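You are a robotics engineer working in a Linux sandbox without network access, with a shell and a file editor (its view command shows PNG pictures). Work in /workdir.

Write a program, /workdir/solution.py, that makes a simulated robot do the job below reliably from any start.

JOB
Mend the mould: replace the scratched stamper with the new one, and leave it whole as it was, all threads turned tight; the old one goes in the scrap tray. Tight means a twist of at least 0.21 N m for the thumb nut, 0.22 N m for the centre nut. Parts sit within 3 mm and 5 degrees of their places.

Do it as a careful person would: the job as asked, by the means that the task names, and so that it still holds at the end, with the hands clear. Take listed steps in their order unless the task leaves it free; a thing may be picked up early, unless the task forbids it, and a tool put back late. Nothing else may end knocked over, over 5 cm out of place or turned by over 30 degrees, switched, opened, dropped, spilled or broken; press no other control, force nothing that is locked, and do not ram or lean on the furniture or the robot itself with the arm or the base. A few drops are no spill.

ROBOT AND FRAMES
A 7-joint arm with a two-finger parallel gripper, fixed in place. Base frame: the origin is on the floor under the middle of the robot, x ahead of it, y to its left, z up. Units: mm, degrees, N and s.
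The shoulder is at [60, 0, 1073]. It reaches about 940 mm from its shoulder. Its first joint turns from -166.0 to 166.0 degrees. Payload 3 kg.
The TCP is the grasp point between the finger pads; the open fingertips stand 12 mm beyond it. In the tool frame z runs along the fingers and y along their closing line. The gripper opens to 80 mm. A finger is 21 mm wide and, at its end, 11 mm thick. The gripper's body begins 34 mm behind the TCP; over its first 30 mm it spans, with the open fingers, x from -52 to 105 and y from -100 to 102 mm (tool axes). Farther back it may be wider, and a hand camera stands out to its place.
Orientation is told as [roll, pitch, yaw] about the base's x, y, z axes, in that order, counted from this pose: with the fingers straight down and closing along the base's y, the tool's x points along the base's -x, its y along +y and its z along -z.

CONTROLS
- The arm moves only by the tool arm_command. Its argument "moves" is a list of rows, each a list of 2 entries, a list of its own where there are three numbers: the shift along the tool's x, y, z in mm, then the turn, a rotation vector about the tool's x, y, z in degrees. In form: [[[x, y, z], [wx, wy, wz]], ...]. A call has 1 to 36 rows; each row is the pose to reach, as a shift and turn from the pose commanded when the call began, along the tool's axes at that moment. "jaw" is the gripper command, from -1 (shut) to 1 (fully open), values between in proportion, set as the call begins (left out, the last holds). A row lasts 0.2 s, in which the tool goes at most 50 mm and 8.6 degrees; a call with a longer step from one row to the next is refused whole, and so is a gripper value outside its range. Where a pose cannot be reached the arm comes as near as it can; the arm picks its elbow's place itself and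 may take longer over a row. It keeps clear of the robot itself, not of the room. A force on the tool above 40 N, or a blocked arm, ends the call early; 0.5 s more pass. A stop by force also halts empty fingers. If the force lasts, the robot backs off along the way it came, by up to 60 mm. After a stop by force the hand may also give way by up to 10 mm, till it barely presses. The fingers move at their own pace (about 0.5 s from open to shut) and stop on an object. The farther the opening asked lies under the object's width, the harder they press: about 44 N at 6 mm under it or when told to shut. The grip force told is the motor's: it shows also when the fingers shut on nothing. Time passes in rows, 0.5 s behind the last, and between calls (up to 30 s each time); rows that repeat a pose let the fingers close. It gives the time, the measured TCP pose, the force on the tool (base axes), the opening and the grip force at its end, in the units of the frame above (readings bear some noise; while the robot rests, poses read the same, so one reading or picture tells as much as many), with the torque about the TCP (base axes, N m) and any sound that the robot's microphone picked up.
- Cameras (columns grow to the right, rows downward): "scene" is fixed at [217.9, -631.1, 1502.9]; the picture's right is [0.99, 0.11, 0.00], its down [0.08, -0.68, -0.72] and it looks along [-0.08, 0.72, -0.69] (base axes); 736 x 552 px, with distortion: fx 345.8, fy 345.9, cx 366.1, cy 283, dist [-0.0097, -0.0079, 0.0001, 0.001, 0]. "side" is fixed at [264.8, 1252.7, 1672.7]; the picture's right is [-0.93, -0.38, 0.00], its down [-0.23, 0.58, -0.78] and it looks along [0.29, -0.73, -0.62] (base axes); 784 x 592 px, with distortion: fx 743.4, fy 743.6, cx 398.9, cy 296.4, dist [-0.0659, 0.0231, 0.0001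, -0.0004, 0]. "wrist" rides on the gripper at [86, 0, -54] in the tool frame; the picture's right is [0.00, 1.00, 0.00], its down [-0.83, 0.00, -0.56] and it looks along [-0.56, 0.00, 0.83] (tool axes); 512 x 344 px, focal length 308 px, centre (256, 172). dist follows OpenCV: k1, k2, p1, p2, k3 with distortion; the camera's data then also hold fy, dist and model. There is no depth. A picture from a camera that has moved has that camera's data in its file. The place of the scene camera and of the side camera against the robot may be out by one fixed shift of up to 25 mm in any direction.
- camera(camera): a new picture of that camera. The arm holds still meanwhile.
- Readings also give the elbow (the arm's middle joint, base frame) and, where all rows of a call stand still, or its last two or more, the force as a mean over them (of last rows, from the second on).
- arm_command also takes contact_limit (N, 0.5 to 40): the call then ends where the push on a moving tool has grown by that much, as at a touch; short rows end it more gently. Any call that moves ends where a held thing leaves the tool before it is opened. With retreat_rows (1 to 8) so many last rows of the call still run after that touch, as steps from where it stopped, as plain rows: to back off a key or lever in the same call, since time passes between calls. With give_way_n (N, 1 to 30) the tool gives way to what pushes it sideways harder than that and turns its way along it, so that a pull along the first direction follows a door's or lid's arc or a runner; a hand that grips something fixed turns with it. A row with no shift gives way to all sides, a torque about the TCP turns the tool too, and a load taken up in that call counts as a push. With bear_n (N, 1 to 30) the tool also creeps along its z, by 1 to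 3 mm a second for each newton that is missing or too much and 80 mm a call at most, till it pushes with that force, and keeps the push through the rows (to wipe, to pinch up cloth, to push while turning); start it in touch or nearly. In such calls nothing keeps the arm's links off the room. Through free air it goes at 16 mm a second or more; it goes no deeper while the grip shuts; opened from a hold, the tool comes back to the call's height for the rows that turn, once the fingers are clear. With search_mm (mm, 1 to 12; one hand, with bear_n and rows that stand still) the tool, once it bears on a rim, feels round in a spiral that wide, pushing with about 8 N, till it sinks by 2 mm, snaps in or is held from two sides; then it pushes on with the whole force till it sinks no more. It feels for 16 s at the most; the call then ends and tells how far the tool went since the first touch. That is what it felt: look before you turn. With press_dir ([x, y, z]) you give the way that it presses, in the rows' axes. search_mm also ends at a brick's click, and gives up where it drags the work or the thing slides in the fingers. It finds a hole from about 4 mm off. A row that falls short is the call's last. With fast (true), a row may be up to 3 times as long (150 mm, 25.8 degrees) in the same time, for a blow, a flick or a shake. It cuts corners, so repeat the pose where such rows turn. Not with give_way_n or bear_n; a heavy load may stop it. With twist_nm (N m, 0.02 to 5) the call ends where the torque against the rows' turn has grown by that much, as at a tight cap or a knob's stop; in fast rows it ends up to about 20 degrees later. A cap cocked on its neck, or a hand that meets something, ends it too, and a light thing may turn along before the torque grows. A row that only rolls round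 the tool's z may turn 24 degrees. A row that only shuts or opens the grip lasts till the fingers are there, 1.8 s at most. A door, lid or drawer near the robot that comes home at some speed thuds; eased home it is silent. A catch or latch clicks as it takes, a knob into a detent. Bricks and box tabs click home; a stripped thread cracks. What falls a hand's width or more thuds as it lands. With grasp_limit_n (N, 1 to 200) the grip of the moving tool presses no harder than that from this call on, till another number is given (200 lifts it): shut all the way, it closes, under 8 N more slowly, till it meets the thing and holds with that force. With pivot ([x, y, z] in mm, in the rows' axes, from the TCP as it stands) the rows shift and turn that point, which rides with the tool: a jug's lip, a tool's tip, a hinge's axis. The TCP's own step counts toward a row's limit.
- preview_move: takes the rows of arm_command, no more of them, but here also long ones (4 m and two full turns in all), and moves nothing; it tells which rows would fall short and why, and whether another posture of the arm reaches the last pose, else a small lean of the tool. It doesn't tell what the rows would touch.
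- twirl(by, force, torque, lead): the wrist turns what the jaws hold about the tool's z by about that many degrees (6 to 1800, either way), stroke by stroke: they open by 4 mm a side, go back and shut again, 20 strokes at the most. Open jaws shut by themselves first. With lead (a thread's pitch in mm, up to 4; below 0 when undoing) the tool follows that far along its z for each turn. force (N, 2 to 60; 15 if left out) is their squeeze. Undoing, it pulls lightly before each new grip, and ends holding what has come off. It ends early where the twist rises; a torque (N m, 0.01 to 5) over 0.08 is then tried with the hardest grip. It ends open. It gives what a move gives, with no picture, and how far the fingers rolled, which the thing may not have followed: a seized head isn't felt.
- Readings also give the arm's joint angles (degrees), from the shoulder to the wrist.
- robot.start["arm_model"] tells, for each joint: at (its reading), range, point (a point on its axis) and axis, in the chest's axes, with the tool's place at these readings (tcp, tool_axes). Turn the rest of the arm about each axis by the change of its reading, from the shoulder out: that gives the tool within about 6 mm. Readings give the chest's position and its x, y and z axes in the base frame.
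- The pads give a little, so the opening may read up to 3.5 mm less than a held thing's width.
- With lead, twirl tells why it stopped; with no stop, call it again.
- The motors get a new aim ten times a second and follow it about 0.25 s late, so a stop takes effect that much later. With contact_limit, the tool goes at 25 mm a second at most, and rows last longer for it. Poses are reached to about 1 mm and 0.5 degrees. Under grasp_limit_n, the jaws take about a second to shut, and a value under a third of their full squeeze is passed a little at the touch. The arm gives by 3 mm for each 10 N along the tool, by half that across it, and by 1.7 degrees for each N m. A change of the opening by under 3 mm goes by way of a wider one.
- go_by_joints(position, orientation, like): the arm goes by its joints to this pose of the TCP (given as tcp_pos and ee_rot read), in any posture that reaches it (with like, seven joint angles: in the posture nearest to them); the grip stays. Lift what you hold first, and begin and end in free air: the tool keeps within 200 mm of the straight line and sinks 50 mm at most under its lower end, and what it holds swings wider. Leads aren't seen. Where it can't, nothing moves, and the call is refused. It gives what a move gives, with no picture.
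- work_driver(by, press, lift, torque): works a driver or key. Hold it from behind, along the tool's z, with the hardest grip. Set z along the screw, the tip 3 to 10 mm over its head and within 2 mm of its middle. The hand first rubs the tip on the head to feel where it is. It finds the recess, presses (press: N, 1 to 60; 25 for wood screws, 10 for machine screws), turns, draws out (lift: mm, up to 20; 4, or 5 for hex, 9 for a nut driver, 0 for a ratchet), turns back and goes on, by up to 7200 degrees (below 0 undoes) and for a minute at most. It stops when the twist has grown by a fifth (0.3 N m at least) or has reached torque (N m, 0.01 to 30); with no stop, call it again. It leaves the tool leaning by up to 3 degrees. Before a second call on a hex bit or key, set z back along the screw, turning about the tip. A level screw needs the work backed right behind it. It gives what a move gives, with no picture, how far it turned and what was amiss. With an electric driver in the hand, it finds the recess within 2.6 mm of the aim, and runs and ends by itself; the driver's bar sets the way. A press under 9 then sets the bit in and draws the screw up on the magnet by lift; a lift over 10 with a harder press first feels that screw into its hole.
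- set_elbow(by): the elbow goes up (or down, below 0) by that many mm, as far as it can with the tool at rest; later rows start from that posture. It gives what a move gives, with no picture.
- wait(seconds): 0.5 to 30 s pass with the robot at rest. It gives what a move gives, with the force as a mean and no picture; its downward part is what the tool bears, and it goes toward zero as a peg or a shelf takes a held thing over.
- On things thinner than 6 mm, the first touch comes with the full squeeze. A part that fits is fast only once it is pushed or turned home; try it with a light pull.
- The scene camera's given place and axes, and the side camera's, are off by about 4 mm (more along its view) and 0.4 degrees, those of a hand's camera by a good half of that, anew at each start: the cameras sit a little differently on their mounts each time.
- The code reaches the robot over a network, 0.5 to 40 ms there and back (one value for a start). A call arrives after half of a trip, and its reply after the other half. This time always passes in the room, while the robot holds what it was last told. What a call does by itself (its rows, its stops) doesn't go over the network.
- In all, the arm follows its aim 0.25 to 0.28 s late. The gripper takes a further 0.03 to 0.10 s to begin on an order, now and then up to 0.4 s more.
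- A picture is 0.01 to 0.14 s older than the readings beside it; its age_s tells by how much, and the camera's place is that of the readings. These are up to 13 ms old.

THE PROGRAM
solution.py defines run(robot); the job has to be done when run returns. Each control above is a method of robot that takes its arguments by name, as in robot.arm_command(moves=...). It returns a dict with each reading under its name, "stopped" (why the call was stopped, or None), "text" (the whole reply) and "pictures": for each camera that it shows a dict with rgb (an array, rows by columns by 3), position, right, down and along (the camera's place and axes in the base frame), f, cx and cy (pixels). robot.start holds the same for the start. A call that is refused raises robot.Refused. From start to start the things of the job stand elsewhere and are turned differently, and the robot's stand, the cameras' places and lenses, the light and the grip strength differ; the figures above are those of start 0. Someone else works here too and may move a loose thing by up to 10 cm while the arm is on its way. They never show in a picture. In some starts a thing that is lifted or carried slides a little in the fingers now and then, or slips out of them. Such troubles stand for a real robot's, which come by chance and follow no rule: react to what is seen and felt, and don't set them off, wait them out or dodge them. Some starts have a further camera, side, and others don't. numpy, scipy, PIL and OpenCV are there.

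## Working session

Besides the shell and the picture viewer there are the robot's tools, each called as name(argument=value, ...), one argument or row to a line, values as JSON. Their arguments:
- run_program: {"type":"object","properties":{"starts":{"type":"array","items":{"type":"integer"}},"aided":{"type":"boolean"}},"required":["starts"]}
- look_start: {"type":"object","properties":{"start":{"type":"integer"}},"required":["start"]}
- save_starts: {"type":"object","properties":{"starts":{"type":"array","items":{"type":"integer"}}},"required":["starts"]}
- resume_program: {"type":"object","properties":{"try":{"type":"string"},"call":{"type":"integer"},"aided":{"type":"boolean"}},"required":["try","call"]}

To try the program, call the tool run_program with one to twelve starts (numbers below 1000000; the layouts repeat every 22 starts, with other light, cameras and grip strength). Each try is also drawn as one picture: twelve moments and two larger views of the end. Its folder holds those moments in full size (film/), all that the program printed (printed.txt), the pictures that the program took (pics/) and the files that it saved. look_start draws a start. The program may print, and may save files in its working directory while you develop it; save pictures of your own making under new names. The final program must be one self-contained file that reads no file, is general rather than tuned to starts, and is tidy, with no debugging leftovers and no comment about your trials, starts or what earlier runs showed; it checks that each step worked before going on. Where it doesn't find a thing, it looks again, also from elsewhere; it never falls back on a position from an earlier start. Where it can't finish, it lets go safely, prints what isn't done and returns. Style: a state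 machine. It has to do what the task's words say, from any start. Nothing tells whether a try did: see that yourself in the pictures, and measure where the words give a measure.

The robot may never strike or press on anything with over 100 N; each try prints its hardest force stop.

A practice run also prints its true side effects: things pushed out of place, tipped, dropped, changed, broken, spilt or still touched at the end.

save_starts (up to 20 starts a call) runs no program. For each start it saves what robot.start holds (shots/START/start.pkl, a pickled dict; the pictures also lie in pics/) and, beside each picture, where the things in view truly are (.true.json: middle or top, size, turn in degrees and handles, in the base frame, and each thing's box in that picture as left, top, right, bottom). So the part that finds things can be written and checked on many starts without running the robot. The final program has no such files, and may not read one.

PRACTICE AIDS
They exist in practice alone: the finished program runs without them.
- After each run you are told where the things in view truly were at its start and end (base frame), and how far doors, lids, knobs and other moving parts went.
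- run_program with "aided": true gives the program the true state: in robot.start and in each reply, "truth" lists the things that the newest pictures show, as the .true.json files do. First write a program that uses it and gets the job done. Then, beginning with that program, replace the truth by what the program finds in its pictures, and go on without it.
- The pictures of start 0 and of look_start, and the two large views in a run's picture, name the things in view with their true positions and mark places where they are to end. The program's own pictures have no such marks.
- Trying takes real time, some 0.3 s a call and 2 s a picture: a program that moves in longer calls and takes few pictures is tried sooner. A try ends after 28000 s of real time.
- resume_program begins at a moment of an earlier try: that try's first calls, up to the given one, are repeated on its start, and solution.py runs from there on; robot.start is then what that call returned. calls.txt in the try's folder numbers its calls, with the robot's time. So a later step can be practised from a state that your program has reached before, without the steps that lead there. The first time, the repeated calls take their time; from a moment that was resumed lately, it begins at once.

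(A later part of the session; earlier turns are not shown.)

```bash
cd /workdir && cat src/d_bench.py && sed -n 1,330p src/e_hand.py
```

```text
# ---------------------------------------------------------------- the bench

WORK_RANGE = (340.0, 860.0)     # level distances from the shoulder at which things are handled


def disc(radius):
    return cv2.getStructuringElement(cv2.MORPH_ELLIPSE, (2 * radius + 1, 2 * radius + 1))


def blobs(mask, least):
    """The connected areas of a mask that have at least so many cells, the largest first."""
    _, labels, stats, _ = cv2.connectedComponentsWithStats(mask.astype(np.uint8))
    areas = stats[1:, cv2.CC_STAT_AREA]
    return [labels == k + 1 for k in np.argsort(-areas) if areas[k] >= least]


def filled(mask):
    """The convex hull of a mask."""
    hull = np.zeros(mask.shape, np.uint8)
    if mask.any():
        cv2.fillConvexPoly(hull, cv2.convexHull(np.argwhere(mask)[:, ::-1].astype(np.int32)), 1)
    return hull > 0


def grown(mask, cells):
    return cv2.dilate(mask.astype(np.uint8), disc(cells)) > 0


class Map:
    """Square cells over the bench."""

    def __init__(self, centre, half, cell):
        self.cell, self.places = cell, grid(centre, half, cell)
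        self.shape = self.places.shape[:2]

    def index(self, points):
        cells = np.round((points[..., :2] - self.places[0, 0, :2]) / self.cell)
        cells = np.clip(cells, 0, self.shape[0] - 1).astype(np.intp)
        return cells[..., 0], cells[..., 1]

    def depth_within(self, mask):
        return self.cell * cv2.distanceTransform(np.pad(mask, 1).astype(np.uint8), cv2.DIST_L2, 5)[1:-1, 1:-1]

    def box(self, mask):
        """The smallest rectangle round a mask: its middle, its angle and its sides."""
        middle, sides, angle = cv2.minAreaRect(self.places[mask][:, :2].astype(np.float32))
        return np.array([*middle, self.places[0, 0, 2]]), angle, np.array(sides) + self.cell


class Relief:
    """The heights of all that stands on the bench, against which poses of the hand are checked."""

    def __init__(self, cells, heights, blocked):
        self.cells, self.heights, self.blocked = cells, heights, blocked
        self.near, self.wide = cv2.dilate(heights, disc(1)), cv2.dilate(heights, disc(5))

    def gap(self, points, wide=True):
        return (points[..., 2] - (self.wide if wide else self.near)[self.cells.index(points)]).min(-1)

    def afloat(self, points):
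        """How high a thing's points are over what lies under them, leaving out a stray few."""
        return np.percentile(points[:, 2] - self.heights[self.cells.index(points)], 3)

    def admits(self, pos, rot, opening):
        """Whether the hand can be at a pose, with its fingertips close to things."""
        tips, rest = hand_points(opening)
        return (reachable(pos, rot) and self.gap(pos + tips @ rot.T, wide=False) > 0.6
                and self.gap(pos + rest @ rot.T) > 4.0
                and not any(norm(pos - p) < 10.0 and np.trace(r.T @ rot) > 2.6 for p, r in self.blocked))


class Bench:
    """What is known of the bench: where it is bare, and what stands on it."""

    def __init__(self, face, rot):
        self.face, self.rot = face, rot
        self.level = face[2] - MOULD_HEIGHT
        self.coarse = Map(at_height(face, self.level), 800.0, 4.0)
        self.fine = Map(at_height(face, self.level), 800.0, 1.5)
        self.steepness = np.zeros(self.coarse.shape)    # of the best view so far
        self.looks = {name: np.zeros(self.coarse.shape, bool) for name in ("bench", "red", "paper", "steel")}
        self.fixed = np.full(self.fine.shape, self.level, np.float32)
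        self.taken = np.zeros(self.coarse.shape, bool)
        self.tray = None
        self.blocked = deque(maxlen=3)      # the latest poses that the hand did not get to
        self.stand(face, MOULD_RADIUS + 5.0, self.level + 14.0)
        self.stand(face, MOULD_RADIUS, face[2])
        self.stand(face, BOSS_RADIUS, face[2] + BOSS_TOP)
        self.stand(face, STUD_RADIUS, face[2] + CENTRE_STUD_TOP)
        for stud in STUDS:
            self.stand(face + rot @ stud, STUD_RADIUS, face[2] + STUD_TOP)

    def stand(self, centre, radius, top):
        inside = apart(self.fine.places, centre) <= radius
        self.fixed[inside] = np.maximum(self.fixed[inside], top)

    def note(self, view):
        """Takes a picture into the map, where it looks down more steeply than the others."""
        places = self.coarse.places
        steepness = (view.pos[2] - self.level) / norm(places - view.pos)
        better = (view.colour_at("bench", places)[1] > 0) & (steepness > np.maximum(self.steepness, 0.5))
        self.steepness[better] = steepness[better]
        for name, mask in self.looks.items():
            mask[better] = view.colour_at(name, places[better])[0] > 0.5

    def bare(self):
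        """The bare bench top that is joined to the mould."""
        mask = cv2.morphologyEx(self.looks["bench"].astype(np.uint8), cv2.MORPH_CLOSE, disc(1))
        mask = cv2.morphologyEx(mask, cv2.MORPH_OPEN, disc(3)) > 0
        joined = mask | (apart(self.coarse.places, self.face) < MOULD_RADIUS + 40.0)
        return mask & blobs(joined, 1)[0]

    def top(self):
        """The bench top with what stands on it."""
        return filled(self.bare())

    def strike_out(self, places):
        """Notes that something has come to lie at these places."""
        self.taken[self.coarse.index(places)] = True

    def unseen_place(self, tried):
        """The middle of the largest patch within reach where the bench may go on unseen."""
        places = self.coarse.places
        out = apart(places, SHOULDER)
        things = grown(self.looks["red"] | self.looks["steel"], 1) & grown(self.bare(), 40)
        wanted = grown(self.bare() | things, 2) & (self.steepness == 0)
        wanted &= (out > WORK_RANGE[0]) & (out < WORK_RANGE[1] + 40.0) & (apart(places, self.face) < 680.0)
        for place in tried:
            wanted &= apart(places, place) > 110.0
        amount = cv2.blur(wanted.astype(np.float32), (61, 61), borderType=cv2.BORDER_CONSTANT) * 61 ** 2 * wanted
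        return places[np.unravel_index(amount.argmax(), amount.shape)] if amount.max() > 30 else None

    def add_fixtures(self, stamper):
        """Enters the mould's lugs and nipples, and paper cards as wedges that lean away from it."""
        places, off_mould = self.coarse.places, apart(self.coarse.places, self.face)
        loose = self.looks["red"] | (apart(places, stamper.pos) < stamper.kind.radius + 12.0)
        fittings = ~self.bare() & ~loose & (self.steepness > 0) & (off_mould < MOULD_RADIUS + 34.0)
        fittings = cv2.morphologyEx(fittings.astype(np.uint8), cv2.MORPH_OPEN, disc(2)) > 0
        heights = np.where(fittings & (off_mould > MOULD_RADIUS + 8.0), 20.0, 0.0)
        paper = self.looks["paper"] & ~loose & (off_mould > MOULD_RADIUS + 12.0)
        paper = cv2.morphologyEx(paper.astype(np.uint8), cv2.MORPH_CLOSE, disc(4))
        for card in blobs(cv2.morphologyEx(paper, cv2.MORPH_OPEN, disc(3)), 500):
            area = filled(card)
            foot = places[area][off_mould[area].argsort()[:20]].mean(0)
            back = at_height(foot - self.face, 0.0) / apart(foot, self.face)
            wedge = np.clip(1.8 * ((places - foot) @ back + 6.0), 0.0, 280.0)
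            heights = np.maximum(heights, wedge * grown(area, 2))
        self.fixed = np.maximum(self.fixed, self.level + heights[self.coarse.index(self.fine.places)],
                                dtype=np.float32)

    def open_places(self, places, margin):
        """Those of some places that lie on or near the bench top, in reach and off the card."""
        card = (self.fixed[self.fine.index(places)] > self.level + 45.0) & (apart(places, self.face) > MOULD_RADIUS)
        return places[grown(self.top(), int(margin / self.coarse.cell))[self.coarse.index(places)] & ~card
                      & (apart(places, SHOULDER) < WORK_RANGE[1] + 80.0)]

    def in_tray(self, places):
        """How far places lie inside of the tray's outline."""
        middle, angle, sides = self.tray
        return (sides / 2 - abs((places - middle) @ turn_z(angle))[..., :2]).min(-1)

    def relief(self, parts):
        heights = self.fixed.copy()
        if self.tray:
            cells = self.fine.index(grid(self.tray[0], 180.0, 1.0))
            inside = self.in_tray(self.fine.places[cells])
            tray = np.select([inside > 12.0, inside > -2.0], [TRAY_FLOOR, TRAY_RIM], 0.0)
            heights[cells] = np.maximum(heights[cells], self.level + tray)
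        for part in parts:
            points = part.surface()
            np.maximum.at(heights, self.fine.index(points), points[:, 2].astype(np.float32))
        return Relief(self.fine, heights, self.blocked)

    def room(self, parts, kept_free=()):
        """For each cell, how far it is to the nearest thing, and to the bench's edge."""
        places, top = self.coarse.places, self.top()
        taken = (~self.bare() | (self.fixed[self.fine.index(places)] > self.level + 1.0)) & top
        taken |= grown(self.taken, 3)
        if self.tray:
            taken |= self.in_tray(places) > 0.0
        for part in parts:
            off = apart(places, part.pos)
            taken |= (off < part.kind.radius) & ((off > RING_INNER) | (part.kind is not RING))
        for centre, radius in kept_free:
            taken |= apart(places, centre) < radius
        return self.coarse.depth_within(~taken), self.coarse.depth_within(top)

# ---------------------------------------------------------------- getting about

@dataclass
class Load:
    """A held part, with its pose in the tool frame."""
    part: Part
    pos: np.ndarray
    rot: np.ndarray


class Site:
    """The robot at its bench: all that is known, and the ways between poses."""

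    def __init__(self, robot):
        self.robot = robot
        self.arm = Arm(robot)
        self.eye = Eye(robot, self.arm)
        self.bench = None
        self.parts = []
        self.load = None

    def lying(self, but=None):
        held = self.load and self.load.part
        return [part for part in self.parts if part not in (but, held) and not part.lost]

    def relief(self, but=None):
        return self.bench.relief(self.lying(but))

    def load_pose(self):
        return self.arm.pos + self.arm.rot @ self.load.pos, self.arm.rot @ self.load.rot

    def lowest(self, relief, pos, rot, margin=None):
        """The least height of the TCP at which the hand and its load pass over everything.

        A wide load gets more room, since it may tip in the fingers.
        """
        if not relief:
            return -np.inf
        margin = margin or 10.0 + (0.17 * self.load.part.kind.radius if self.load else 0.0)
        points = list(hand_points(round(self.arm.width), 8.0))
        if self.load:
            points.append(self.load.pos + self.load.part.kind.hull @ self.load.rot.T)
        points = pos + np.vstack(points) @ rot.T
        return pos[2] + margin - min(relief.gap(points), points[:, 2].min() - self.bench.level - 18.0)

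    def travel(self, pos, rot):
        """Goes to a pose, or as low over it as is safe, keeping above what is on the way."""
        arm = self.arm
        speed = 120.0 if self.load else 180.0
        relief = self.bench and self.relief()
        arm.rise(self.lowest(relief, arm.pos, arm.rot), speed=60.0)
        pos = at_height(pos, max(pos[2], self.lowest(relief, pos, rot)))
        line, angle = arm.line(pos, rot)
        shares = np.r_[0.0, arm.shares(max(norm(pos - arm.pos) / (speed * ROW_TIME), angle / MAX_TURN))]
        drawn_in = np.array([excess_reach(*line(t)) for t in shares]) * (shares > 0.0) * (shares < 1.0)

        def way(t):
            place, turned = line(t)
            return place - np.interp(t, shares, drawn_in) * direction(bearing(place)), turned

        heights, rows = np.array([way(t)[0][2] for t in shares]), np.arange(len(shares))
        if self.load:
            heights = np.minimum(heights, np.maximum(heights[0] - 15.0 * rows, heights[-1] - 15.0 * rows[::-1]))
        for k in rows[:-1]:
            need = max(self.lowest(relief, *way(t)) for t in np.linspace(shares[k], shares[k + 1], 4))
            heights = np.maximum(heights, need - 15.0 * np.maximum(abs(rows - k) - 1, 0))
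        arm.rise(heights[0], speed=speed)
        arm.run([(at_height(way(t)[0], z), way(t)[1]) for t, z in zip(shares[1:], heights[1:])])
        if arm.pos[2] > pos[2] + 1.0:
            arm.move(pos, rot, speed)

    def look(self, target, distance, yaw=None, lean=0.0):
        """Takes a picture of a place, from the pose nearest to the one asked that the arm can take."""
        yaw = bearing(target) if yaw is None else yaw
        relief = self.bench and self.relief()
        options = [(abs(swing) / 25.0 + abs(tip) / 8.0 + more / 40.0, yaw + swing, lean + tip, distance + more)
                   for swing in range(-180, 180, 20) for tip in range(-48, 49, 8) for more in (0, 60, 140)
                   if -32.0 <= lean + tip <= 40.0]
        for _, yaw, lean, distance in sorted(options):
            rot = tool_rotation(yaw, lean)
            pos = self.eye.aim(target, rot, distance)
            if (reachable(pos, rot, 20.0) and apart(pos, SHOULDER) > 300.0
                    and self.lowest(relief, pos, rot) <= pos[2]):
                self.travel(pos, rot)
                return self.eye.shoot()
        raise Trouble("a place cannot be looked at")


# ---------------------------------------------------------------- finding things

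WELL_SEEN, SEEN = 0.66, 0.52    # agreements between a shape and its pictures


class Scout:
    """Finds the things of the job with the cameras."""

    def __init__(self, site):
        self.site = site

    def mould_places(self):
        """Places where the mould may be: by the fixed cameras, then by looking round."""
        site = self.site
        pictures = site.robot.start["pictures"]
        yield from mould_guesses([View(picture, site.eye.bench) for picture in pictures.values()])[:2]
        out, height, ahead = apart(site.arm.pos, SHOULDER), site.arm.pos[2], bearing(site.arm.pos)
        for swing in (0.0, 35.0, 70.0, 0.0, -35.0, -70.0):
            pos = at_height(SHOULDER + max(out, 420.0) * direction(ahead + swing), height)
            site.travel(pos, tool_rotation(ahead + swing))
            scene = site.robot.camera(camera="scene")["pictures"]["scene"]
            yield from mould_guesses([site.eye.shoot(), View(scene, site.eye.bench)])[:1]

    def find_mould(self):
        """Finds the mould, and measures it and the camera's seat from all sides."""
        site = self.site
        for guess in self.mould_places():
            view = site.look(guess + 20.0 * UP, 380.0)
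            pos, _ = search_pose([view], MOULD_FROM_AFAR, guess, np.eye(3), (80, 80, 80), (0, 0, 0))
            pos, rot, score = find_pose([view], WHOLE_MOULD, pos, np.eye(3), (12, 12, 20), (0, 0, 60))
            if score > WELL_SEEN:
                break
        else:
            raise GiveUp("the mould was not found")
        site.eye.learn_bench(view, pos + circle(MOULD_RADIUS + 55.0, 90, -MOULD_HEIGHT))
        views = [view] + [site.look(pos + 10.0 * UP, 225.0, bearing(pos) + swing, lean) for swing, lean in (
            (0, 28), (-80, 24), (-80, -26), (30, -10), (95, -26), (95, 24), (175, 0))]
        pos, rot = site.eye.calibrate(site.eye.again(views), pos, rot)
        views = site.eye.again(views)
        if np.median([agreement([view], WHOLE_MOULD, pos, rot) for view in views]) < WELL_SEEN:
            raise Trouble("the mould could not be measured")
        return pos, rot, views

    def survey(self, views):
        """Looks over the bench within reach, and finds the new stamper on it."""
        site, bench, tried = self.site, self.site.bench, []
        for view in views:
            bench.note(view)
        while len(tried) < 10 and (place := bench.unseen_place(tried)) is not None:
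            tried.append(place)
            views.append(site.look(place, 420.0, lean=-4.0))
            bench.note(views[-1])
        places = bench.open_places(bench.coarse.places, 20.0)
        places = places[apart(places, bench.face) > MOULD_RADIUS + STAMPER.radius - 15.0] + STAMPER.height / 2 * UP
        guesses = [guess for view in views for guess in best_places([view], STAMPER.shape, places, 1, 0.0, 2.0)]
        if not guesses:
            raise Trouble("the new stamper was not seen")
        return max(guesses, key=lambda guess: guess[1])[0]

    def find_tray(self):
        """Measures the scrap tray by its outline; it is looked for anew each time."""
        site, bench = self.site, self.site.bench
        if bench.tray:
            guesses = [bench.tray[0]]
        else:
            guesses = [bench.coarse.box(blob)[0] for blob in blobs(bench.looks["red"], 300)[:2]]
        for guess in guesses + self.bench_places(bench.face):
            for distance in (400.0, 440.0, 480.0):
                view = site.look(guess, distance, lean=-8.0)
                cells = Map(guess, 320.0, 2.0)
                foot, rim = (view.colour_at("red", cells.places + z * UP)[0] > 0.5 for z in (2.0, TRAY_RIM))
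                found = blobs(foot | rim, 1000)
                if not found:
                    break
                guess, angle, sides = cells.box(found[0] & filled(foot) & filled(rim))
                if abs(np.sort(sides) - np.sort(TRAY_SIZE)).max() < 16.0:
                    bench.tray = (guess, angle, sides)
                    return
        raise GiveUp("the scrap tray was not found")

    def bench_places(self, centre):
        """Places from which the whole bench is seen, the nearest to a centre first."""
        bench = self.site.bench
        places = bench.open_places(grid(at_height(centre, bench.level), 800.0, 200.0), 60.0)
        return list(places[apart(places, centre).argsort()])

    def locate(self, part):
        """Finds where a loose part lies now: where it was left, else anywhere on the bench."""
        site, kind = self.site, part.kind
        if part.flat:
            view = site.look(part.pos, kind.seen_from, lean=0.0 if kind.small else -10.0)
            pos, _, score = find_pose([view], kind.shape, part.pos, part.rot, (10, 10, 0), (0, 0, 0))
            if score > WELL_SEEN:
                return self.settle(part, [view], pos, part.rot)
        part.flat = False
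        start = at_height(part.pos, site.bench.level + 20.0)
        looks = [(start, 0.0), (start, 150.0)] + [(place, 0.0) for place in self.bench_places(start)[1:]]
        looks += [(site.bench.face, swing) for swing in (-90.0, 30.0, 150.0)]
        refuted = []
        for place, swing in looks:
            view = site.look(place, 300.0 if kind.small else 400.0, bearing(place) + swing, -10.0)
            for guess in self.guesses(part, view):
                if sum(apart(guess, other) < kind.radius for other in refuted) < 2:
                    if self.examine(part, guess, tool_yaw(view.hand[1])):
                        return None
                    refuted.append(guess)
        raise GiveUp(f"the {part.name} was not found")

    def is_other(self, part, pos):
        return any(other.kind is part.kind and apart(other.pos, pos) < 0.7 * part.kind.radius
                   and abs(other.pos[2] - pos[2]) < 25.0 for other in self.site.lying(part))

    def guesses(self, part, view):
        """Places in a picture that look like a part, lying level or not."""
        bench, kind = self.site.bench, part.kind
        places = bench.open_places(grid(at_height(view.hand[0], 0.0), 420.0, 3.0 if kind.small else 6.0), 60.0)
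        if kind.small:
            places[:, 2] = self.site.relief(part).wide[bench.fine.index(places)] + kind.height / 2
            places = np.vstack([places[places[:, 2] < bench.face[2] + 60.0], part.seat])
        else:
            close = places[apart(places, bench.face) < MOULD_RADIUS + kind.radius]
            places = np.vstack([places + (bench.level + kind.height / 2) * UP]
                               + [close + (bench.level + z) * UP for z in (26.0, 46.0, 62.0, 76.0)])
        places = places[view.read(view.clear, view.project(places)) > 0]
        found = best_places([view], kind.shape, places, 8, kind.radius, 1.5)
        found = [guess for guess in found if guess[1] > (0.5 if kind.small else 0.25)]
        if kind.small:
            colour = kind.shape.spots[0][0]
            patch, around = (view.colour_at(colour, places[:, None] + circle(k * kind.radius, 8))[0].mean(1)
                             for k in (0.45, 1.7))
            found += [(place, 0.5 * score) for place, score in peaks(places, patch - around, 8, 30.0, 0.55)]
        found = [guess for guess in found if not self.is_other(part, guess[0])]
        return [place for place, _ in sorted(found, key=lambda guess: -guess[1])[:3]]

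    def examine(self, part, guess, yaw):
        """Looks at a place from two sides; true if the part is there, in whatever posture."""
        kind = part.kind
        views = [self.site.look(guess, kind.seen_from + 20.0, yaw + swing, -8.0) for swing in (35.0, -35.0)]
        if kind.small:
            starts = [(np.eye(3), 25.0)] + [(turn(tip * direction(angle)), 30.0) for tip, step in
                                            ((180.0, 360), (90.0, 45), (45.0, 60), (135.0, 90))
                                            for angle in range(0, 360, step)]
            shift = (14, 14, 22)
        else:
            starts = [(np.eye(3), 6.0)] + [(turn(14.0 * direction(angle)), 13.0) for angle in range(0, 360, 60)]
            shift = (30, 30, 35)
        fits = []
        for rot, tilt in starts:
            fits.append(find_pose(views, kind.shape, guess, rot, shift, (tilt, tilt, 0)))
            if fits[-1][2] > 0.8:
                break
        pos, rot, score = max(fits, key=lambda fit: fit[2])
        relief = self.site.relief(part)
        if score < SEEN or self.is_other(part, pos) or not -12.0 < relief.afloat(pos + kind.hull @ rot.T) < 45.0:
            return False
        if kind is THUMB_NUT:
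            pos, rot = right_way(views, pos, rot)
        elif rot[2, 2] < 0.0:
            rot = rot @ FINGERS_DOWN
        axis = rot[:, 2]
        rest = aligning(axis, axis[2] * UP if abs(axis[2]) > 0.7 else at_height(axis, 0.0)) @ rot
        drop = relief.afloat(pos + kind.hull @ rest.T)
        resting = find_pose(views, kind.shape, pos - drop * UP, rest, (4, 4, 0), (0, 0, 0))
        part.flat = False
        if abs(drop) < 6.0 and resting[2] > score - 0.12:
            pos, rot, part.flat = *resting[:2], rest[2, 2] > 0.9
        self.settle(part, views, pos, rot)
        return True

    @staticmethod
    def settle(part, views, pos, rot):
        """Enters a part's pose; the ring's turn is read from its holes."""
        if part.kind is RING:
            rot = rot @ turn_z(angle_of(rot.T @ part.rot[:, 0]))
            turns = rot @ turn_z(np.arange(-60.0, 60.0, 0.5))
            scores = sum(view.match(HOLES, np.tile(pos, (len(turns), 1)), turns, 1.0)[0] for view in views)
            free = 0.0 if part.flat else 1.0
            pos, rot = fit_pose(views, HOLED_RING, pos, turns[scores.argmax()], (2, 2, 2 * free), (free, free, 2))
        part.pos, part.rot, part.lost = pos, rot, False

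    def is_seated(self, part):
        """Looks whether a part sits at its place on the mould."""
        kind, site = part.kind, self.site
        for swing in (0.0, 70.0):
            view = site.look(part.seat, kind.seen_from, bearing(part.seat) + swing, 8.0 if kind.small else -10.0)
            shift, tilt = ((0.5, 0.5, 12), (0, 0, 0)) if kind.small else ((5, 5, 15), (6, 6, 0))
            pos, rot, score = find_pose([view], kind.shape, part.seat, site.bench.rot, shift, tilt)
            if score > SEEN and norm(pos - part.seat) < 2.4 and tilt_of(rot) < 1.5:
                return True
        return False

    def is_bare(self, view, spot, radius):
        """Whether a picture shows bare bench at a spot; the map is put right if it does not."""
        bench = self.site.bench
        places = grid(spot, radius, 3.0).reshape(-1, 3)
        places = places[(apart(places, spot) < radius) & bench.top()[bench.coarse.index(places)]]
        bare, seen = view.colour_at("bench", places)
        taken = places[(bare < 0.2) & (seen > 0)]
        if len(taken) < max(25, 0.2 * np.sqrt(seen.sum()) ** 1.5):
            return True
        bench.strike_out(taken)
        return False


# ---------------------------------------------------------------- handling

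LEANS = (0.0, 8.0, 14.0, 20.0, -10.0, -20.0, -30.0)
LEAN_RANGE = (-50.0, 27.0)      # at which the hand stays off the bench
SPARE = 12.0            # how much wider than a part the fingers open
RING_HOLE_OFF = 20.0    # the ring is held this far from a hole, which the camera then sees
GIVE, GIVE_TURN = 0.2, 2.5    # the hand yields by so many mm for each N, and degrees for each N m
ANY_TURN = tuple(sorted(range(-180, 180, 15), key=abs))


def holds(kind, lean, angles=None):
    """The ways to hold a part, as poses of the tool in the part's frame."""
    sag = 12.0 * np.cos(np.radians(lean)) + 10.5 * abs(np.sin(np.radians(lean))) - 12.0
    height = (kind.grip_at + sag) * UP
    if kind is not RING:
        return [(height, tool_rotation(yaw, lean)) for yaw in ANY_TURN]
    return [(RING_MIDDLE * direction(angle) + height, tool_rotation(angle - 90.0 * side, lean)) for side in (1, -1)
            for angle in angles or [hole - side * RING_HOLE_OFF for hole in STUD_ANGLES]]


def strain(pos, rot):
    """How awkward a pose is for the arm."""
    return abs(tool_roll(pos, rot) - 15.0) / 60.0 + max(0.0, apart(pos, SHOULDER) - 720.0) / 30.0


class Handler:
    """Picks parts up and puts them down."""

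    def __init__(self, site, scout):
        self.site, self.scout, self.arm = site, scout, site.arm
        self.kept_free = []

    def can_release(self, relief, kind, hold, pos, rots):
        return any(relief.admits(pos + rot @ hold[0], rot @ hold[1], kind.width + SPARE) for rot in rots)

    def choose_grasp(self, part, goal, rots, leans=LEANS, angles=None):
        """A grasp of a part that also serves at a goal, with the part turned in one of some ways."""
```

```bash
cd /workdir && sed -n 331,727p src/e_hand.py
```

```text
        here, there = self.site.relief(), self.site.relief(part)
        for spare, lift in ((SPARE, 0.0), (SPARE, 1.5), (8.0, 1.5)):
            for lean in leans:
                options = [(part.pos + part.rot @ hold[0] + lift * UP, part.rot @ hold[1], hold)
                           for hold in holds(part.kind, lean, angles)]
                for pos, rot, hold in sorted(options, key=lambda option: strain(*option[:2])):
                    if (here.admits(pos, rot, part.kind.width + spare)
                            and self.can_release(there, part.kind, hold, goal, rots)):
                        return pos, rot, part.kind.width + spare
        return None

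    def rough_grasp(self, part):
        """The grasp of a small part, however it lies, in which it can best be turned upright."""
        relief, axis, options = self.site.relief(), part.rot[:, 2], []
        for yaw in np.r_[ANY_TURN, angle_of(axis), angle_of(-axis)]:
            for lean in LEANS + (26.0, -42.0):
                rot = tool_rotation(yaw, lean)
                if abs(rot[:, 1] @ axis) < 0.12:
                    upright_at = np.degrees(np.arctan2(-rot[:, 0] @ axis, -rot[:, 2] @ axis))
                    cost = abs(upright_at - np.clip(upright_at, *LEAN_RANGE)) + 0.2 * abs(upright_at)
                    options += [(cost + lift + 0.5 * abs(aside), part.pos + lift * UP + aside * rot[:, 0], rot)
                                for lift in np.arange(2.0, 13.0, 1.5) for aside in (0.0, -6.0, 6.0)]
        for spare in (SPARE, 7.0):
            for _, pos, rot in sorted(options, key=lambda option: option[0] + strain(*option[1:])):
                if relief.admits(pos, rot, part.kind.width + spare):
                    return pos, rot, part.kind.width + spare
        return None

    def reach_for(self, pos, rot, opening):
        """Brings the open fingers down round a part."""
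        arm = self.arm
        if abs(arm.width - opening) > 2.0:
            arm.set_jaw(opening)
        self.site.travel(pos + 20.0 * UP, rot)
        if arm.move(pos, rot, speed=20.0, contact_limit=5.0):
            if arm.pos[2] > pos[2] + 3.0:
                self.site.bench.blocked.append((pos, rot))
                raise Trouble("the fingers met something on their way down")
            arm.move(arm.pos + 1.5 * UP, speed=20.0)

    def take(self, part, pos, rot, opening):
        """Grips a part and lifts it clear."""
        self.reach_for(pos, rot, opening)
        self.arm.grip(part.kind.width, part.kind.squeeze)
        self.lift(part)

    def lift(self, part):
        site, arm = self.site, self.arm
        pos = arm.rot.T @ (part.pos - arm.pos)
        if part.kind is not RING:
            pos[1] = 0.0
        site.load, part.stage, part.flat = Load(part, pos, arm.rot.T @ part.rot), Stage.LOOSE, False
        if not self.draw_up():
            raise Trouble(f"the {part.name} does not come free")
        self.measure_load()

    def draw_up(self):
        """Raises the held part clear of everything, easing it where it binds."""
        site, arm = self.site, self.arm
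        ring = site.load.part.kind is RING
        clear = site.lowest(site.relief(), arm.pos, arm.rot)
        if ring:
            self.ease(level=False)
            arm.rise(arm.pos[2] + 5.0, speed=10.0, contact_limit=16.0)
            self.ease()
        for _ in range(10):
            if not arm.rise(clear, speed=10.0 if ring else 20.0, contact_limit=5.0 if ring else 8.0):
                return True
            self.ease()
        return False

    def ease(self, level=True):
        """Gives way to what presses the held part sideways, and levels the ring, which droops."""
        site, arm = self.site, self.arm
        if level and site.load.part.kind is RING:
            self.measure_load()
            arm.move(*self.level_pose(site.load_pose()[0], arm.rot), speed=10.0, bound=True)
        for _ in range(3):
            force, twist = arm.loads()
            if norm(force[:2]) < 0.8 and abs(twist) < 0.08:
                break
            arm.move(arm.pos + GIVE * at_height(force, 0.0), turn_z(GIVE_TURN * twist) @ arm.rot, bound=True)

    def measure_load(self):
        """Sees how the held part sits in the fingers, and gives the picture.

        One picture tells little along the line of sight, so a mere slide is preferred to a turn.
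        """
        site, load = self.site, self.site.load
        view = site.eye.shoot()
        close = [site.eye.view(view.picture, (np.zeros(3), np.eye(3), self.arm.width))]
        if load.part.kind is RING:
            pos, rot, score = find_pose(close, HOLED_RING.moved(load.pos, load.rot), np.zeros(3), np.eye(3),
                                        (7, 2, 7), (6, 6, 4), 0.1)
        else:
            shape, needs = load.part.kind.shape.moved(load.pos, load.rot), 0.5 if load.part.kind.small else 0.1
            pos, rot, score = find_pose(close, shape, np.zeros(3), np.eye(3), (2, 0.6, 6), (0, 0, 0), needs)
            if score < 0.8:
                turned = find_pose(close, shape, np.zeros(3), np.eye(3), (6, 0.6, 6), (0, 20, 0), needs)
                if turned[2] > score + 0.12:
                    pos, rot, score = turned
        if score > 0.4:
            load.pos, load.rot = pos + rot @ load.pos, rot @ load.rot
            if load.part.kind is THUMB_NUT and abs(load.rot[2, 2]) > 0.97:
                load.pos, load.rot = right_way(close, load.pos, load.rot)
        return view

    def level_pose(self, goal, rot):
        """The tool's pose, near to a rotation, that has the held part level at a goal."""
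        load = self.site.load
        rot = aligning(rot @ load.rot[:, 2]) @ rot
        return goal - rot @ load.pos, rot

    def release_pose(self, goal):
        """The handiest pose of the tool to let the held part go at a goal, as level as can be."""
        relief, load = self.site.relief(), self.site.load
        start = self.arm.rot
        axis = start @ load.rot[:, 2]
        righting = turn_vector(aligning(axis)) if axis[2] > 0.7 else start[:, 1] * np.degrees(
            np.arctan2(np.cross(axis, UP) @ start[:, 1], axis[2]))
        for share in np.linspace(1.0, 0.0, int(norm(righting) / 2.0) + 2):
            options = []
            for angle in ANY_TURN:
                rot = turn_z(angle) @ turn(share * righting) @ start
                under = (load.part.kind.hull @ (rot @ load.rot)[2]).min() + load.part.kind.height / 2
                options.append((goal - under * UP - rot @ load.pos, rot, abs(angle) / 60.0))
            for lift in (0.0, 2.0, 4.0, 7.0):
                for pos, rot, _ in sorted(options, key=lambda option: strain(*option[:2]) + option[2]):
                    if relief.admits(pos + lift * UP, rot, load.part.kind.width + SPARE):
                        return pos + lift * UP, rot
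        raise Trouble(f"the {load.part.name} cannot be put down there")

    def lower(self, pos, rot):
        """Lowers the held part till it rests; true if that is about where it should."""
        arm = self.arm
        if not arm.move(pos + 6.0 * UP, rot, speed=25.0, contact_limit=5.0):
            arm.feel(pos[2] - 5.0, force=2.5)
        if arm.pos[2] > pos[2] + 7.0:
            self.site.bench.blocked.append((pos, rot))
        return arm.pos[2] <= pos[2] + 7.0

    def let_go(self):
        site, arm = self.site, self.arm
        part = site.load.part
        part.pos, part.rot = site.load_pose()
        arm.set_jaw(part.kind.width + SPARE)
        site.load = None
        arm.rise(arm.pos[2] + 25.0, speed=25.0, contact_limit=10.0)

    def choose_spot(self, part):
        """A bare spot of the bench for a part: roomy, within easy reach and near the mould."""
        bench, kind = self.site.bench, part.kind
        places = bench.coarse.places
        room, inside = bench.room(self.site.lying(part), self.kept_free if kind is not RING else ())
        room, inside, out = room - kind.radius, inside - kind.radius, apart(places, SHOULDER)
        if kind.small:
            allowed = (room > 14.0) & (inside > 20.0) & (out > WORK_RANGE[0]) & (out < 785.0)
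            cost = 8.0 * np.maximum(45.0 - room, 0.0) + 5.0 * np.maximum(85.0 - inside, 0.0)
        else:
            allowed = (room > 8.0) & (inside > -30.0) & (out > WORK_RANGE[0] + 30.0) & (out < 880.0)
            cost = 12.0 * np.maximum(25.0 - room, 0.0) + 6.0 * np.maximum(15.0 - inside, 0.0)
        cost += apart(places, part.pos) + 2.0 * np.maximum(out - 720.0, 0.0) + 2.0 * np.maximum(420.0 - out, 0.0)
        mounted = [replace(other, pos=other.seat, rot=bench.rot) for other in self.site.parts]
        relief = bench.relief(self.site.lying(part) + mounted)
        for spot in places[allowed][cost[allowed].argsort()[:3000:3]]:
            middle = spot + kind.height / 2 * UP
            if not kind.small or sum(relief.admits(middle + pos, rot, kind.width + SPARE + 4.0)
                                     for pos, rot in holds(kind, 0.0)) >= 6:
                return spot
        raise GiveUp(f"the bench has no room for the {part.name}")

    def ring_spot(self, ring):
        """Finds a spot for the ring, looks that it is bare, and keeps it free of small parts."""
        for _ in range(4):
            spot = self.choose_spot(ring)
            if self.scout.is_bare(self.site.look(spot, 400.0, lean=-10.0), spot, RING.radius + 4.0):
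                self.kept_free = [(spot, RING.radius + 5.0)]
                return spot
        raise Trouble("no bare spot was found for the ring")

    def park_load(self, spot=None):
        """Puts the held part down on the bench."""
        site, part = self.site, self.site.load.part
        for _ in range(6):
            place = self.choose_spot(part) if spot is None else spot
            goal = place + part.kind.height / 2 * UP
            pos, rot = self.release_pose(goal)
            site.travel(pos + 35.0 * UP, rot)
            view = self.measure_load()
            if not part.kind.small or self.scout.is_bare(view, place, part.kind.radius + 8.0):
                if self.lower(*self.release_pose(goal)):
                    break
                site.bench.strike_out(place)
        else:
            raise Trouble(f"the {part.name} could not be put down")
        self.let_go()
        part.flat = part.rot[2, 2] > 0.98 and abs(part.pos[2] - goal[2]) < 5.0
        if part.flat:
            part.pos, part.rot = at_height(part.pos, goal[2]), aligning(part.rot[:, 2]) @ part.rot
            part.stage = Stage.PARKED

    def park(self, part):
        """Takes a part from where it has been seen to a spot on the bench."""
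        spot = self.ring_spot(part) if part.kind is RING else self.choose_spot(part)
        goal, rots = spot + part.kind.height / 2 * UP, turn_z(np.array(ANY_TURN))
        grasp = part.rot[2, 2] > 0.85 and self.choose_grasp(part, goal, rots)
        if not grasp and part.kind is RING:
            grasp = self.choose_grasp(part, goal, rots, angles=ANY_TURN)
        if not grasp and part.kind.small:
            grasp = self.rough_grasp(part)
        if not grasp:
            raise Trouble(f"the {part.name} lies where the fingers cannot get at it")
        self.take(part, *grasp)
        self.park_load(None if part.kind.small else spot)

    def fetch(self, part, goal, rots, leans=LEANS):
        """Picks a part up in a grasp that serves at a goal; if there is none, it is moved first."""
        for _ in range(4):
            grasp = part.rot[2, 2] > (0.99 if part.kind.small else 0.85) and self.choose_grasp(part, goal, rots, leans)
            if grasp:
                return self.take(part, *grasp)
            self.site.bench.strike_out(part.pos)
            self.park(part)
            self.scout.locate(part)
        raise Trouble(f"no grasp of the {part.name} serves")

    def seat_pose(self, part, rot):
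        """The tool's pose that has the held part at its seat."""
        if part.kind is RING:
            rot = self.site.bench.rot @ self.site.load.rot.T
        return self.level_pose(part.seat, rot)

    def hover(self, part, rot):
        """Brings the held part right over its stud; gives the tool's pose with it seated."""
        site = self.site
        site.travel(*self.seat_pose(part, rot))
        for _ in range(3):
            self.measure_load()
            pos, rot = self.seat_pose(part, self.arm.rot)
            change = apart(pos, self.arm.pos) + norm(turn_vector(rot.T @ self.arm.rot))
            self.arm.move(at_height(pos, site.lowest(site.relief(), pos, rot, 6.0)), rot, 25.0, contact_limit=5.0)
            if change < 2.0:
                break
        return pos, rot

    def feel_for_hole(self):
        arm = self.arm
        arm.send([(arm.pos, arm.rot)] * 5, bear_n=5.0, search_mm=4.0, press_dir=(arm.rot.T @ -UP).round(4).tolist())

    def slip_on(self, part):
        """Lowers the held washer, stamper or ring over its studs on to its seat."""
        arm = self.arm
        rot = self.release_pose(part.seat)[1] if part.kind is not RING else arm.rot
        for attempt in range(5):
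            pos, rot = self.hover(part, rot)
            if self.slide_down(part, pos[2]):
                return self.let_go()
            if not self.draw_up():
                raise Trouble(f"the {part.name} is stuck")
        self.park_load()
        raise Trouble(f"the {part.name} does not go on")

    def slide_down(self, part, home):
        """Feels down to the height at which the held part is seated; true if it gets there."""
        arm, stalls = self.arm, 0
        for _ in range(8):
            before = arm.pos[2]
            arm.feel(home - 3.0, force=4.0, speed=8.0)
            if arm.pos[2] < home + 2.5:
                return True
            stalls = stalls + 1 if before - arm.pos[2] < 1.5 else 0
            if stalls > 1:
                break
            if stalls and part.kind is not RING:
                self.feel_for_hole()
            else:
                self.ease()
                home = self.seat_pose(part, arm.rot)[0][2]
        return False


# ---------------------------------------------------------------- threads

RUNNING_GRIP = 20       # N; the fingers slip before they can harm a thread
SNUG = 0.12             # N m
TIGHT = (0.35, 0.33, 0.31, 0.29, 0.27)  # N m, for each new grip


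@dataclass
class Strokes:
    """The range of rolls through which the hand can turn a nut."""
    lean: float
    least: float
    most: float

    @property
    def span(self):
        return self.most - self.least


class Spanner:
    """Turns nuts with the fingers, stroke by stroke."""

    def __init__(self, site, handler):
        self.site, self.handler, self.arm = site, handler, site.arm

    @staticmethod
    def pose(nut, lean, roll, height=0.0):
        return (nut.seat + holds(nut.kind, lean)[0][0] + height * UP, tool_rotation(bearing(nut.seat) + roll, lean))

    def plan(self, nut):
        relief, plans = self.site.relief(nut), []
        rolls = np.arange(ROLL_RANGE[0] + 5.0, ROLL_RANGE[1] - 4.0, 5.0)
        for lean in LEANS[:4]:
            free = [relief.admits(*self.pose(nut, lean, roll), nut.kind.width + SPARE) for roll in rolls]
            ends = np.flatnonzero(np.diff(np.r_[False, free, False])).reshape(-1, 2)
            plans += [Strokes(lean, rolls[first], rolls[last - 1]) for first, last in ends]
        if not plans or max(plan.span for plan in plans) < 30.0:
            raise GiveUp(f"the {nut.name} cannot be reached")
        return max(plans, key=lambda plan: plan.span - 2.0 * plan.lean)

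    def regrip(self, nut, plan, roll, height, force):
        """Opens, goes round to a roll, and grips the nut, which is that high over its seat."""
        arm = self.arm
        pos, rot = self.pose(nut, plan.lean, roll, height)
        if apart(arm.pos, pos) > 5.0 or abs(arm.pos[2] - pos[2]) > 12.0:
            self.handler.reach_for(pos, rot, nut.kind.width + SPARE)
        else:
            arm.set_jaw(nut.kind.width + SPARE)
            arm.move(pos, tool_rotation(tool_yaw(arm.rot), plan.lean), speed=40.0)
            if abs(tool_roll(arm.pos, arm.rot) - roll) > 1.0:
                arm.spin(tool_roll(arm.pos, arm.rot) - roll)
            arm.move(pos, rot, speed=40.0)
        arm.grip(nut.kind.width, force)
        nut.pos, nut.rot = nut.seat + height * UP, np.eye(3)

    def comes_off(self):
        """Pulls lightly at the gripped nut."""
        return not self.arm.feel(self.arm.pos[2] + 7.0, force=4.0, speed=5.0)

    def unscrew(self, nut):
        """Undoes a nut and lifts it off its stud."""
        plan, turns = self.plan(nut), 0.0
        start = max(0.0, nut.pos[2] - nut.seat[2])
        while turns < 14.0:
            self.regrip(nut, plan, plan.least, min(start + PITCH * turns, 10.0), HARDEST)
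            self.arm.spin(-plan.span, lead=PITCH, bound=True)
            turns += plan.span / 360.0
            height = self.arm.pos[2]
            if start + PITCH * turns > 5.5 and self.comes_off():
                nut.pos = nut.pos + (self.arm.pos[2] - height + PITCH * plan.span / 360.0) * UP
                return self.handler.lift(nut)
        raise Trouble(f"the {nut.name} does not come off")

    def start_thread(self, nut, plan):
        """Sets the held nut on its stud and turns it till the thread holds it."""
        arm, handler = self.arm, self.handler
        for attempt in range(6):
            if self.site.load_pose()[1][2, 2] < 0.9:
                break
            pos, rot = handler.hover(nut, self.pose(nut, plan.lean, plan.most)[1])
            if not arm.feel(pos[2] + 2.0, force=3.0):
                continue
            if attempt % 2:
                handler.feel_for_hole()
            arm.spin(plan.span, bear_n=5.0, press_dir=(arm.rot.T @ -UP).round(4).tolist())
            height = self.site.load_pose()[0][2] - nut.seat[2]
            if not self.comes_off():
                self.site.load, nut.stage = None, Stage.MOUNTED
                return height
        handler.park_load()
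        raise Trouble(f"the thread of the {nut.name} does not take")

    def run_down(self, nut, plan, height):
        for stroke in range(int(12.0 * 360.0 / plan.span)):
            self.regrip(nut, plan, plan.most, max(0.0, height - PITCH * stroke * plan.span / 360.0), RUNNING_GRIP)
            if self.arm.spin(plan.span, lead=PITCH * (nut.pos[2] > nut.seat[2]), bound=True, twist_nm=SNUG):
                return self.leave(nut)
        raise Trouble(f"the {nut.name} does not come home")

    def tighten(self, nut):
        """Turns a nut on by small steps till it has twice borne the whole twist."""
        arm, plan = self.arm, self.plan(nut)
        span = min(plan.span, 90.0)
        for twist in TIGHT:
            self.regrip(nut, plan, np.clip(60.0, plan.least + span, plan.most), 0.0, HARDEST)
            borne = 0
            for _ in range(int(span / 4.0)):
                arm.spin(4.0, step=2.0, bound=True)
                borne += arm.reading["ft_torque"][2] > twist
                if borne > 1:
                    return self.leave(nut)
        raise Trouble(f"the {nut.name} does not get tight")

    def leave(self, nut):
        self.arm.set_jaw(nut.kind.width + SPARE)
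        self.arm.rise(self.arm.pos[2] + 30.0, speed=25.0, contact_limit=10.0)
```

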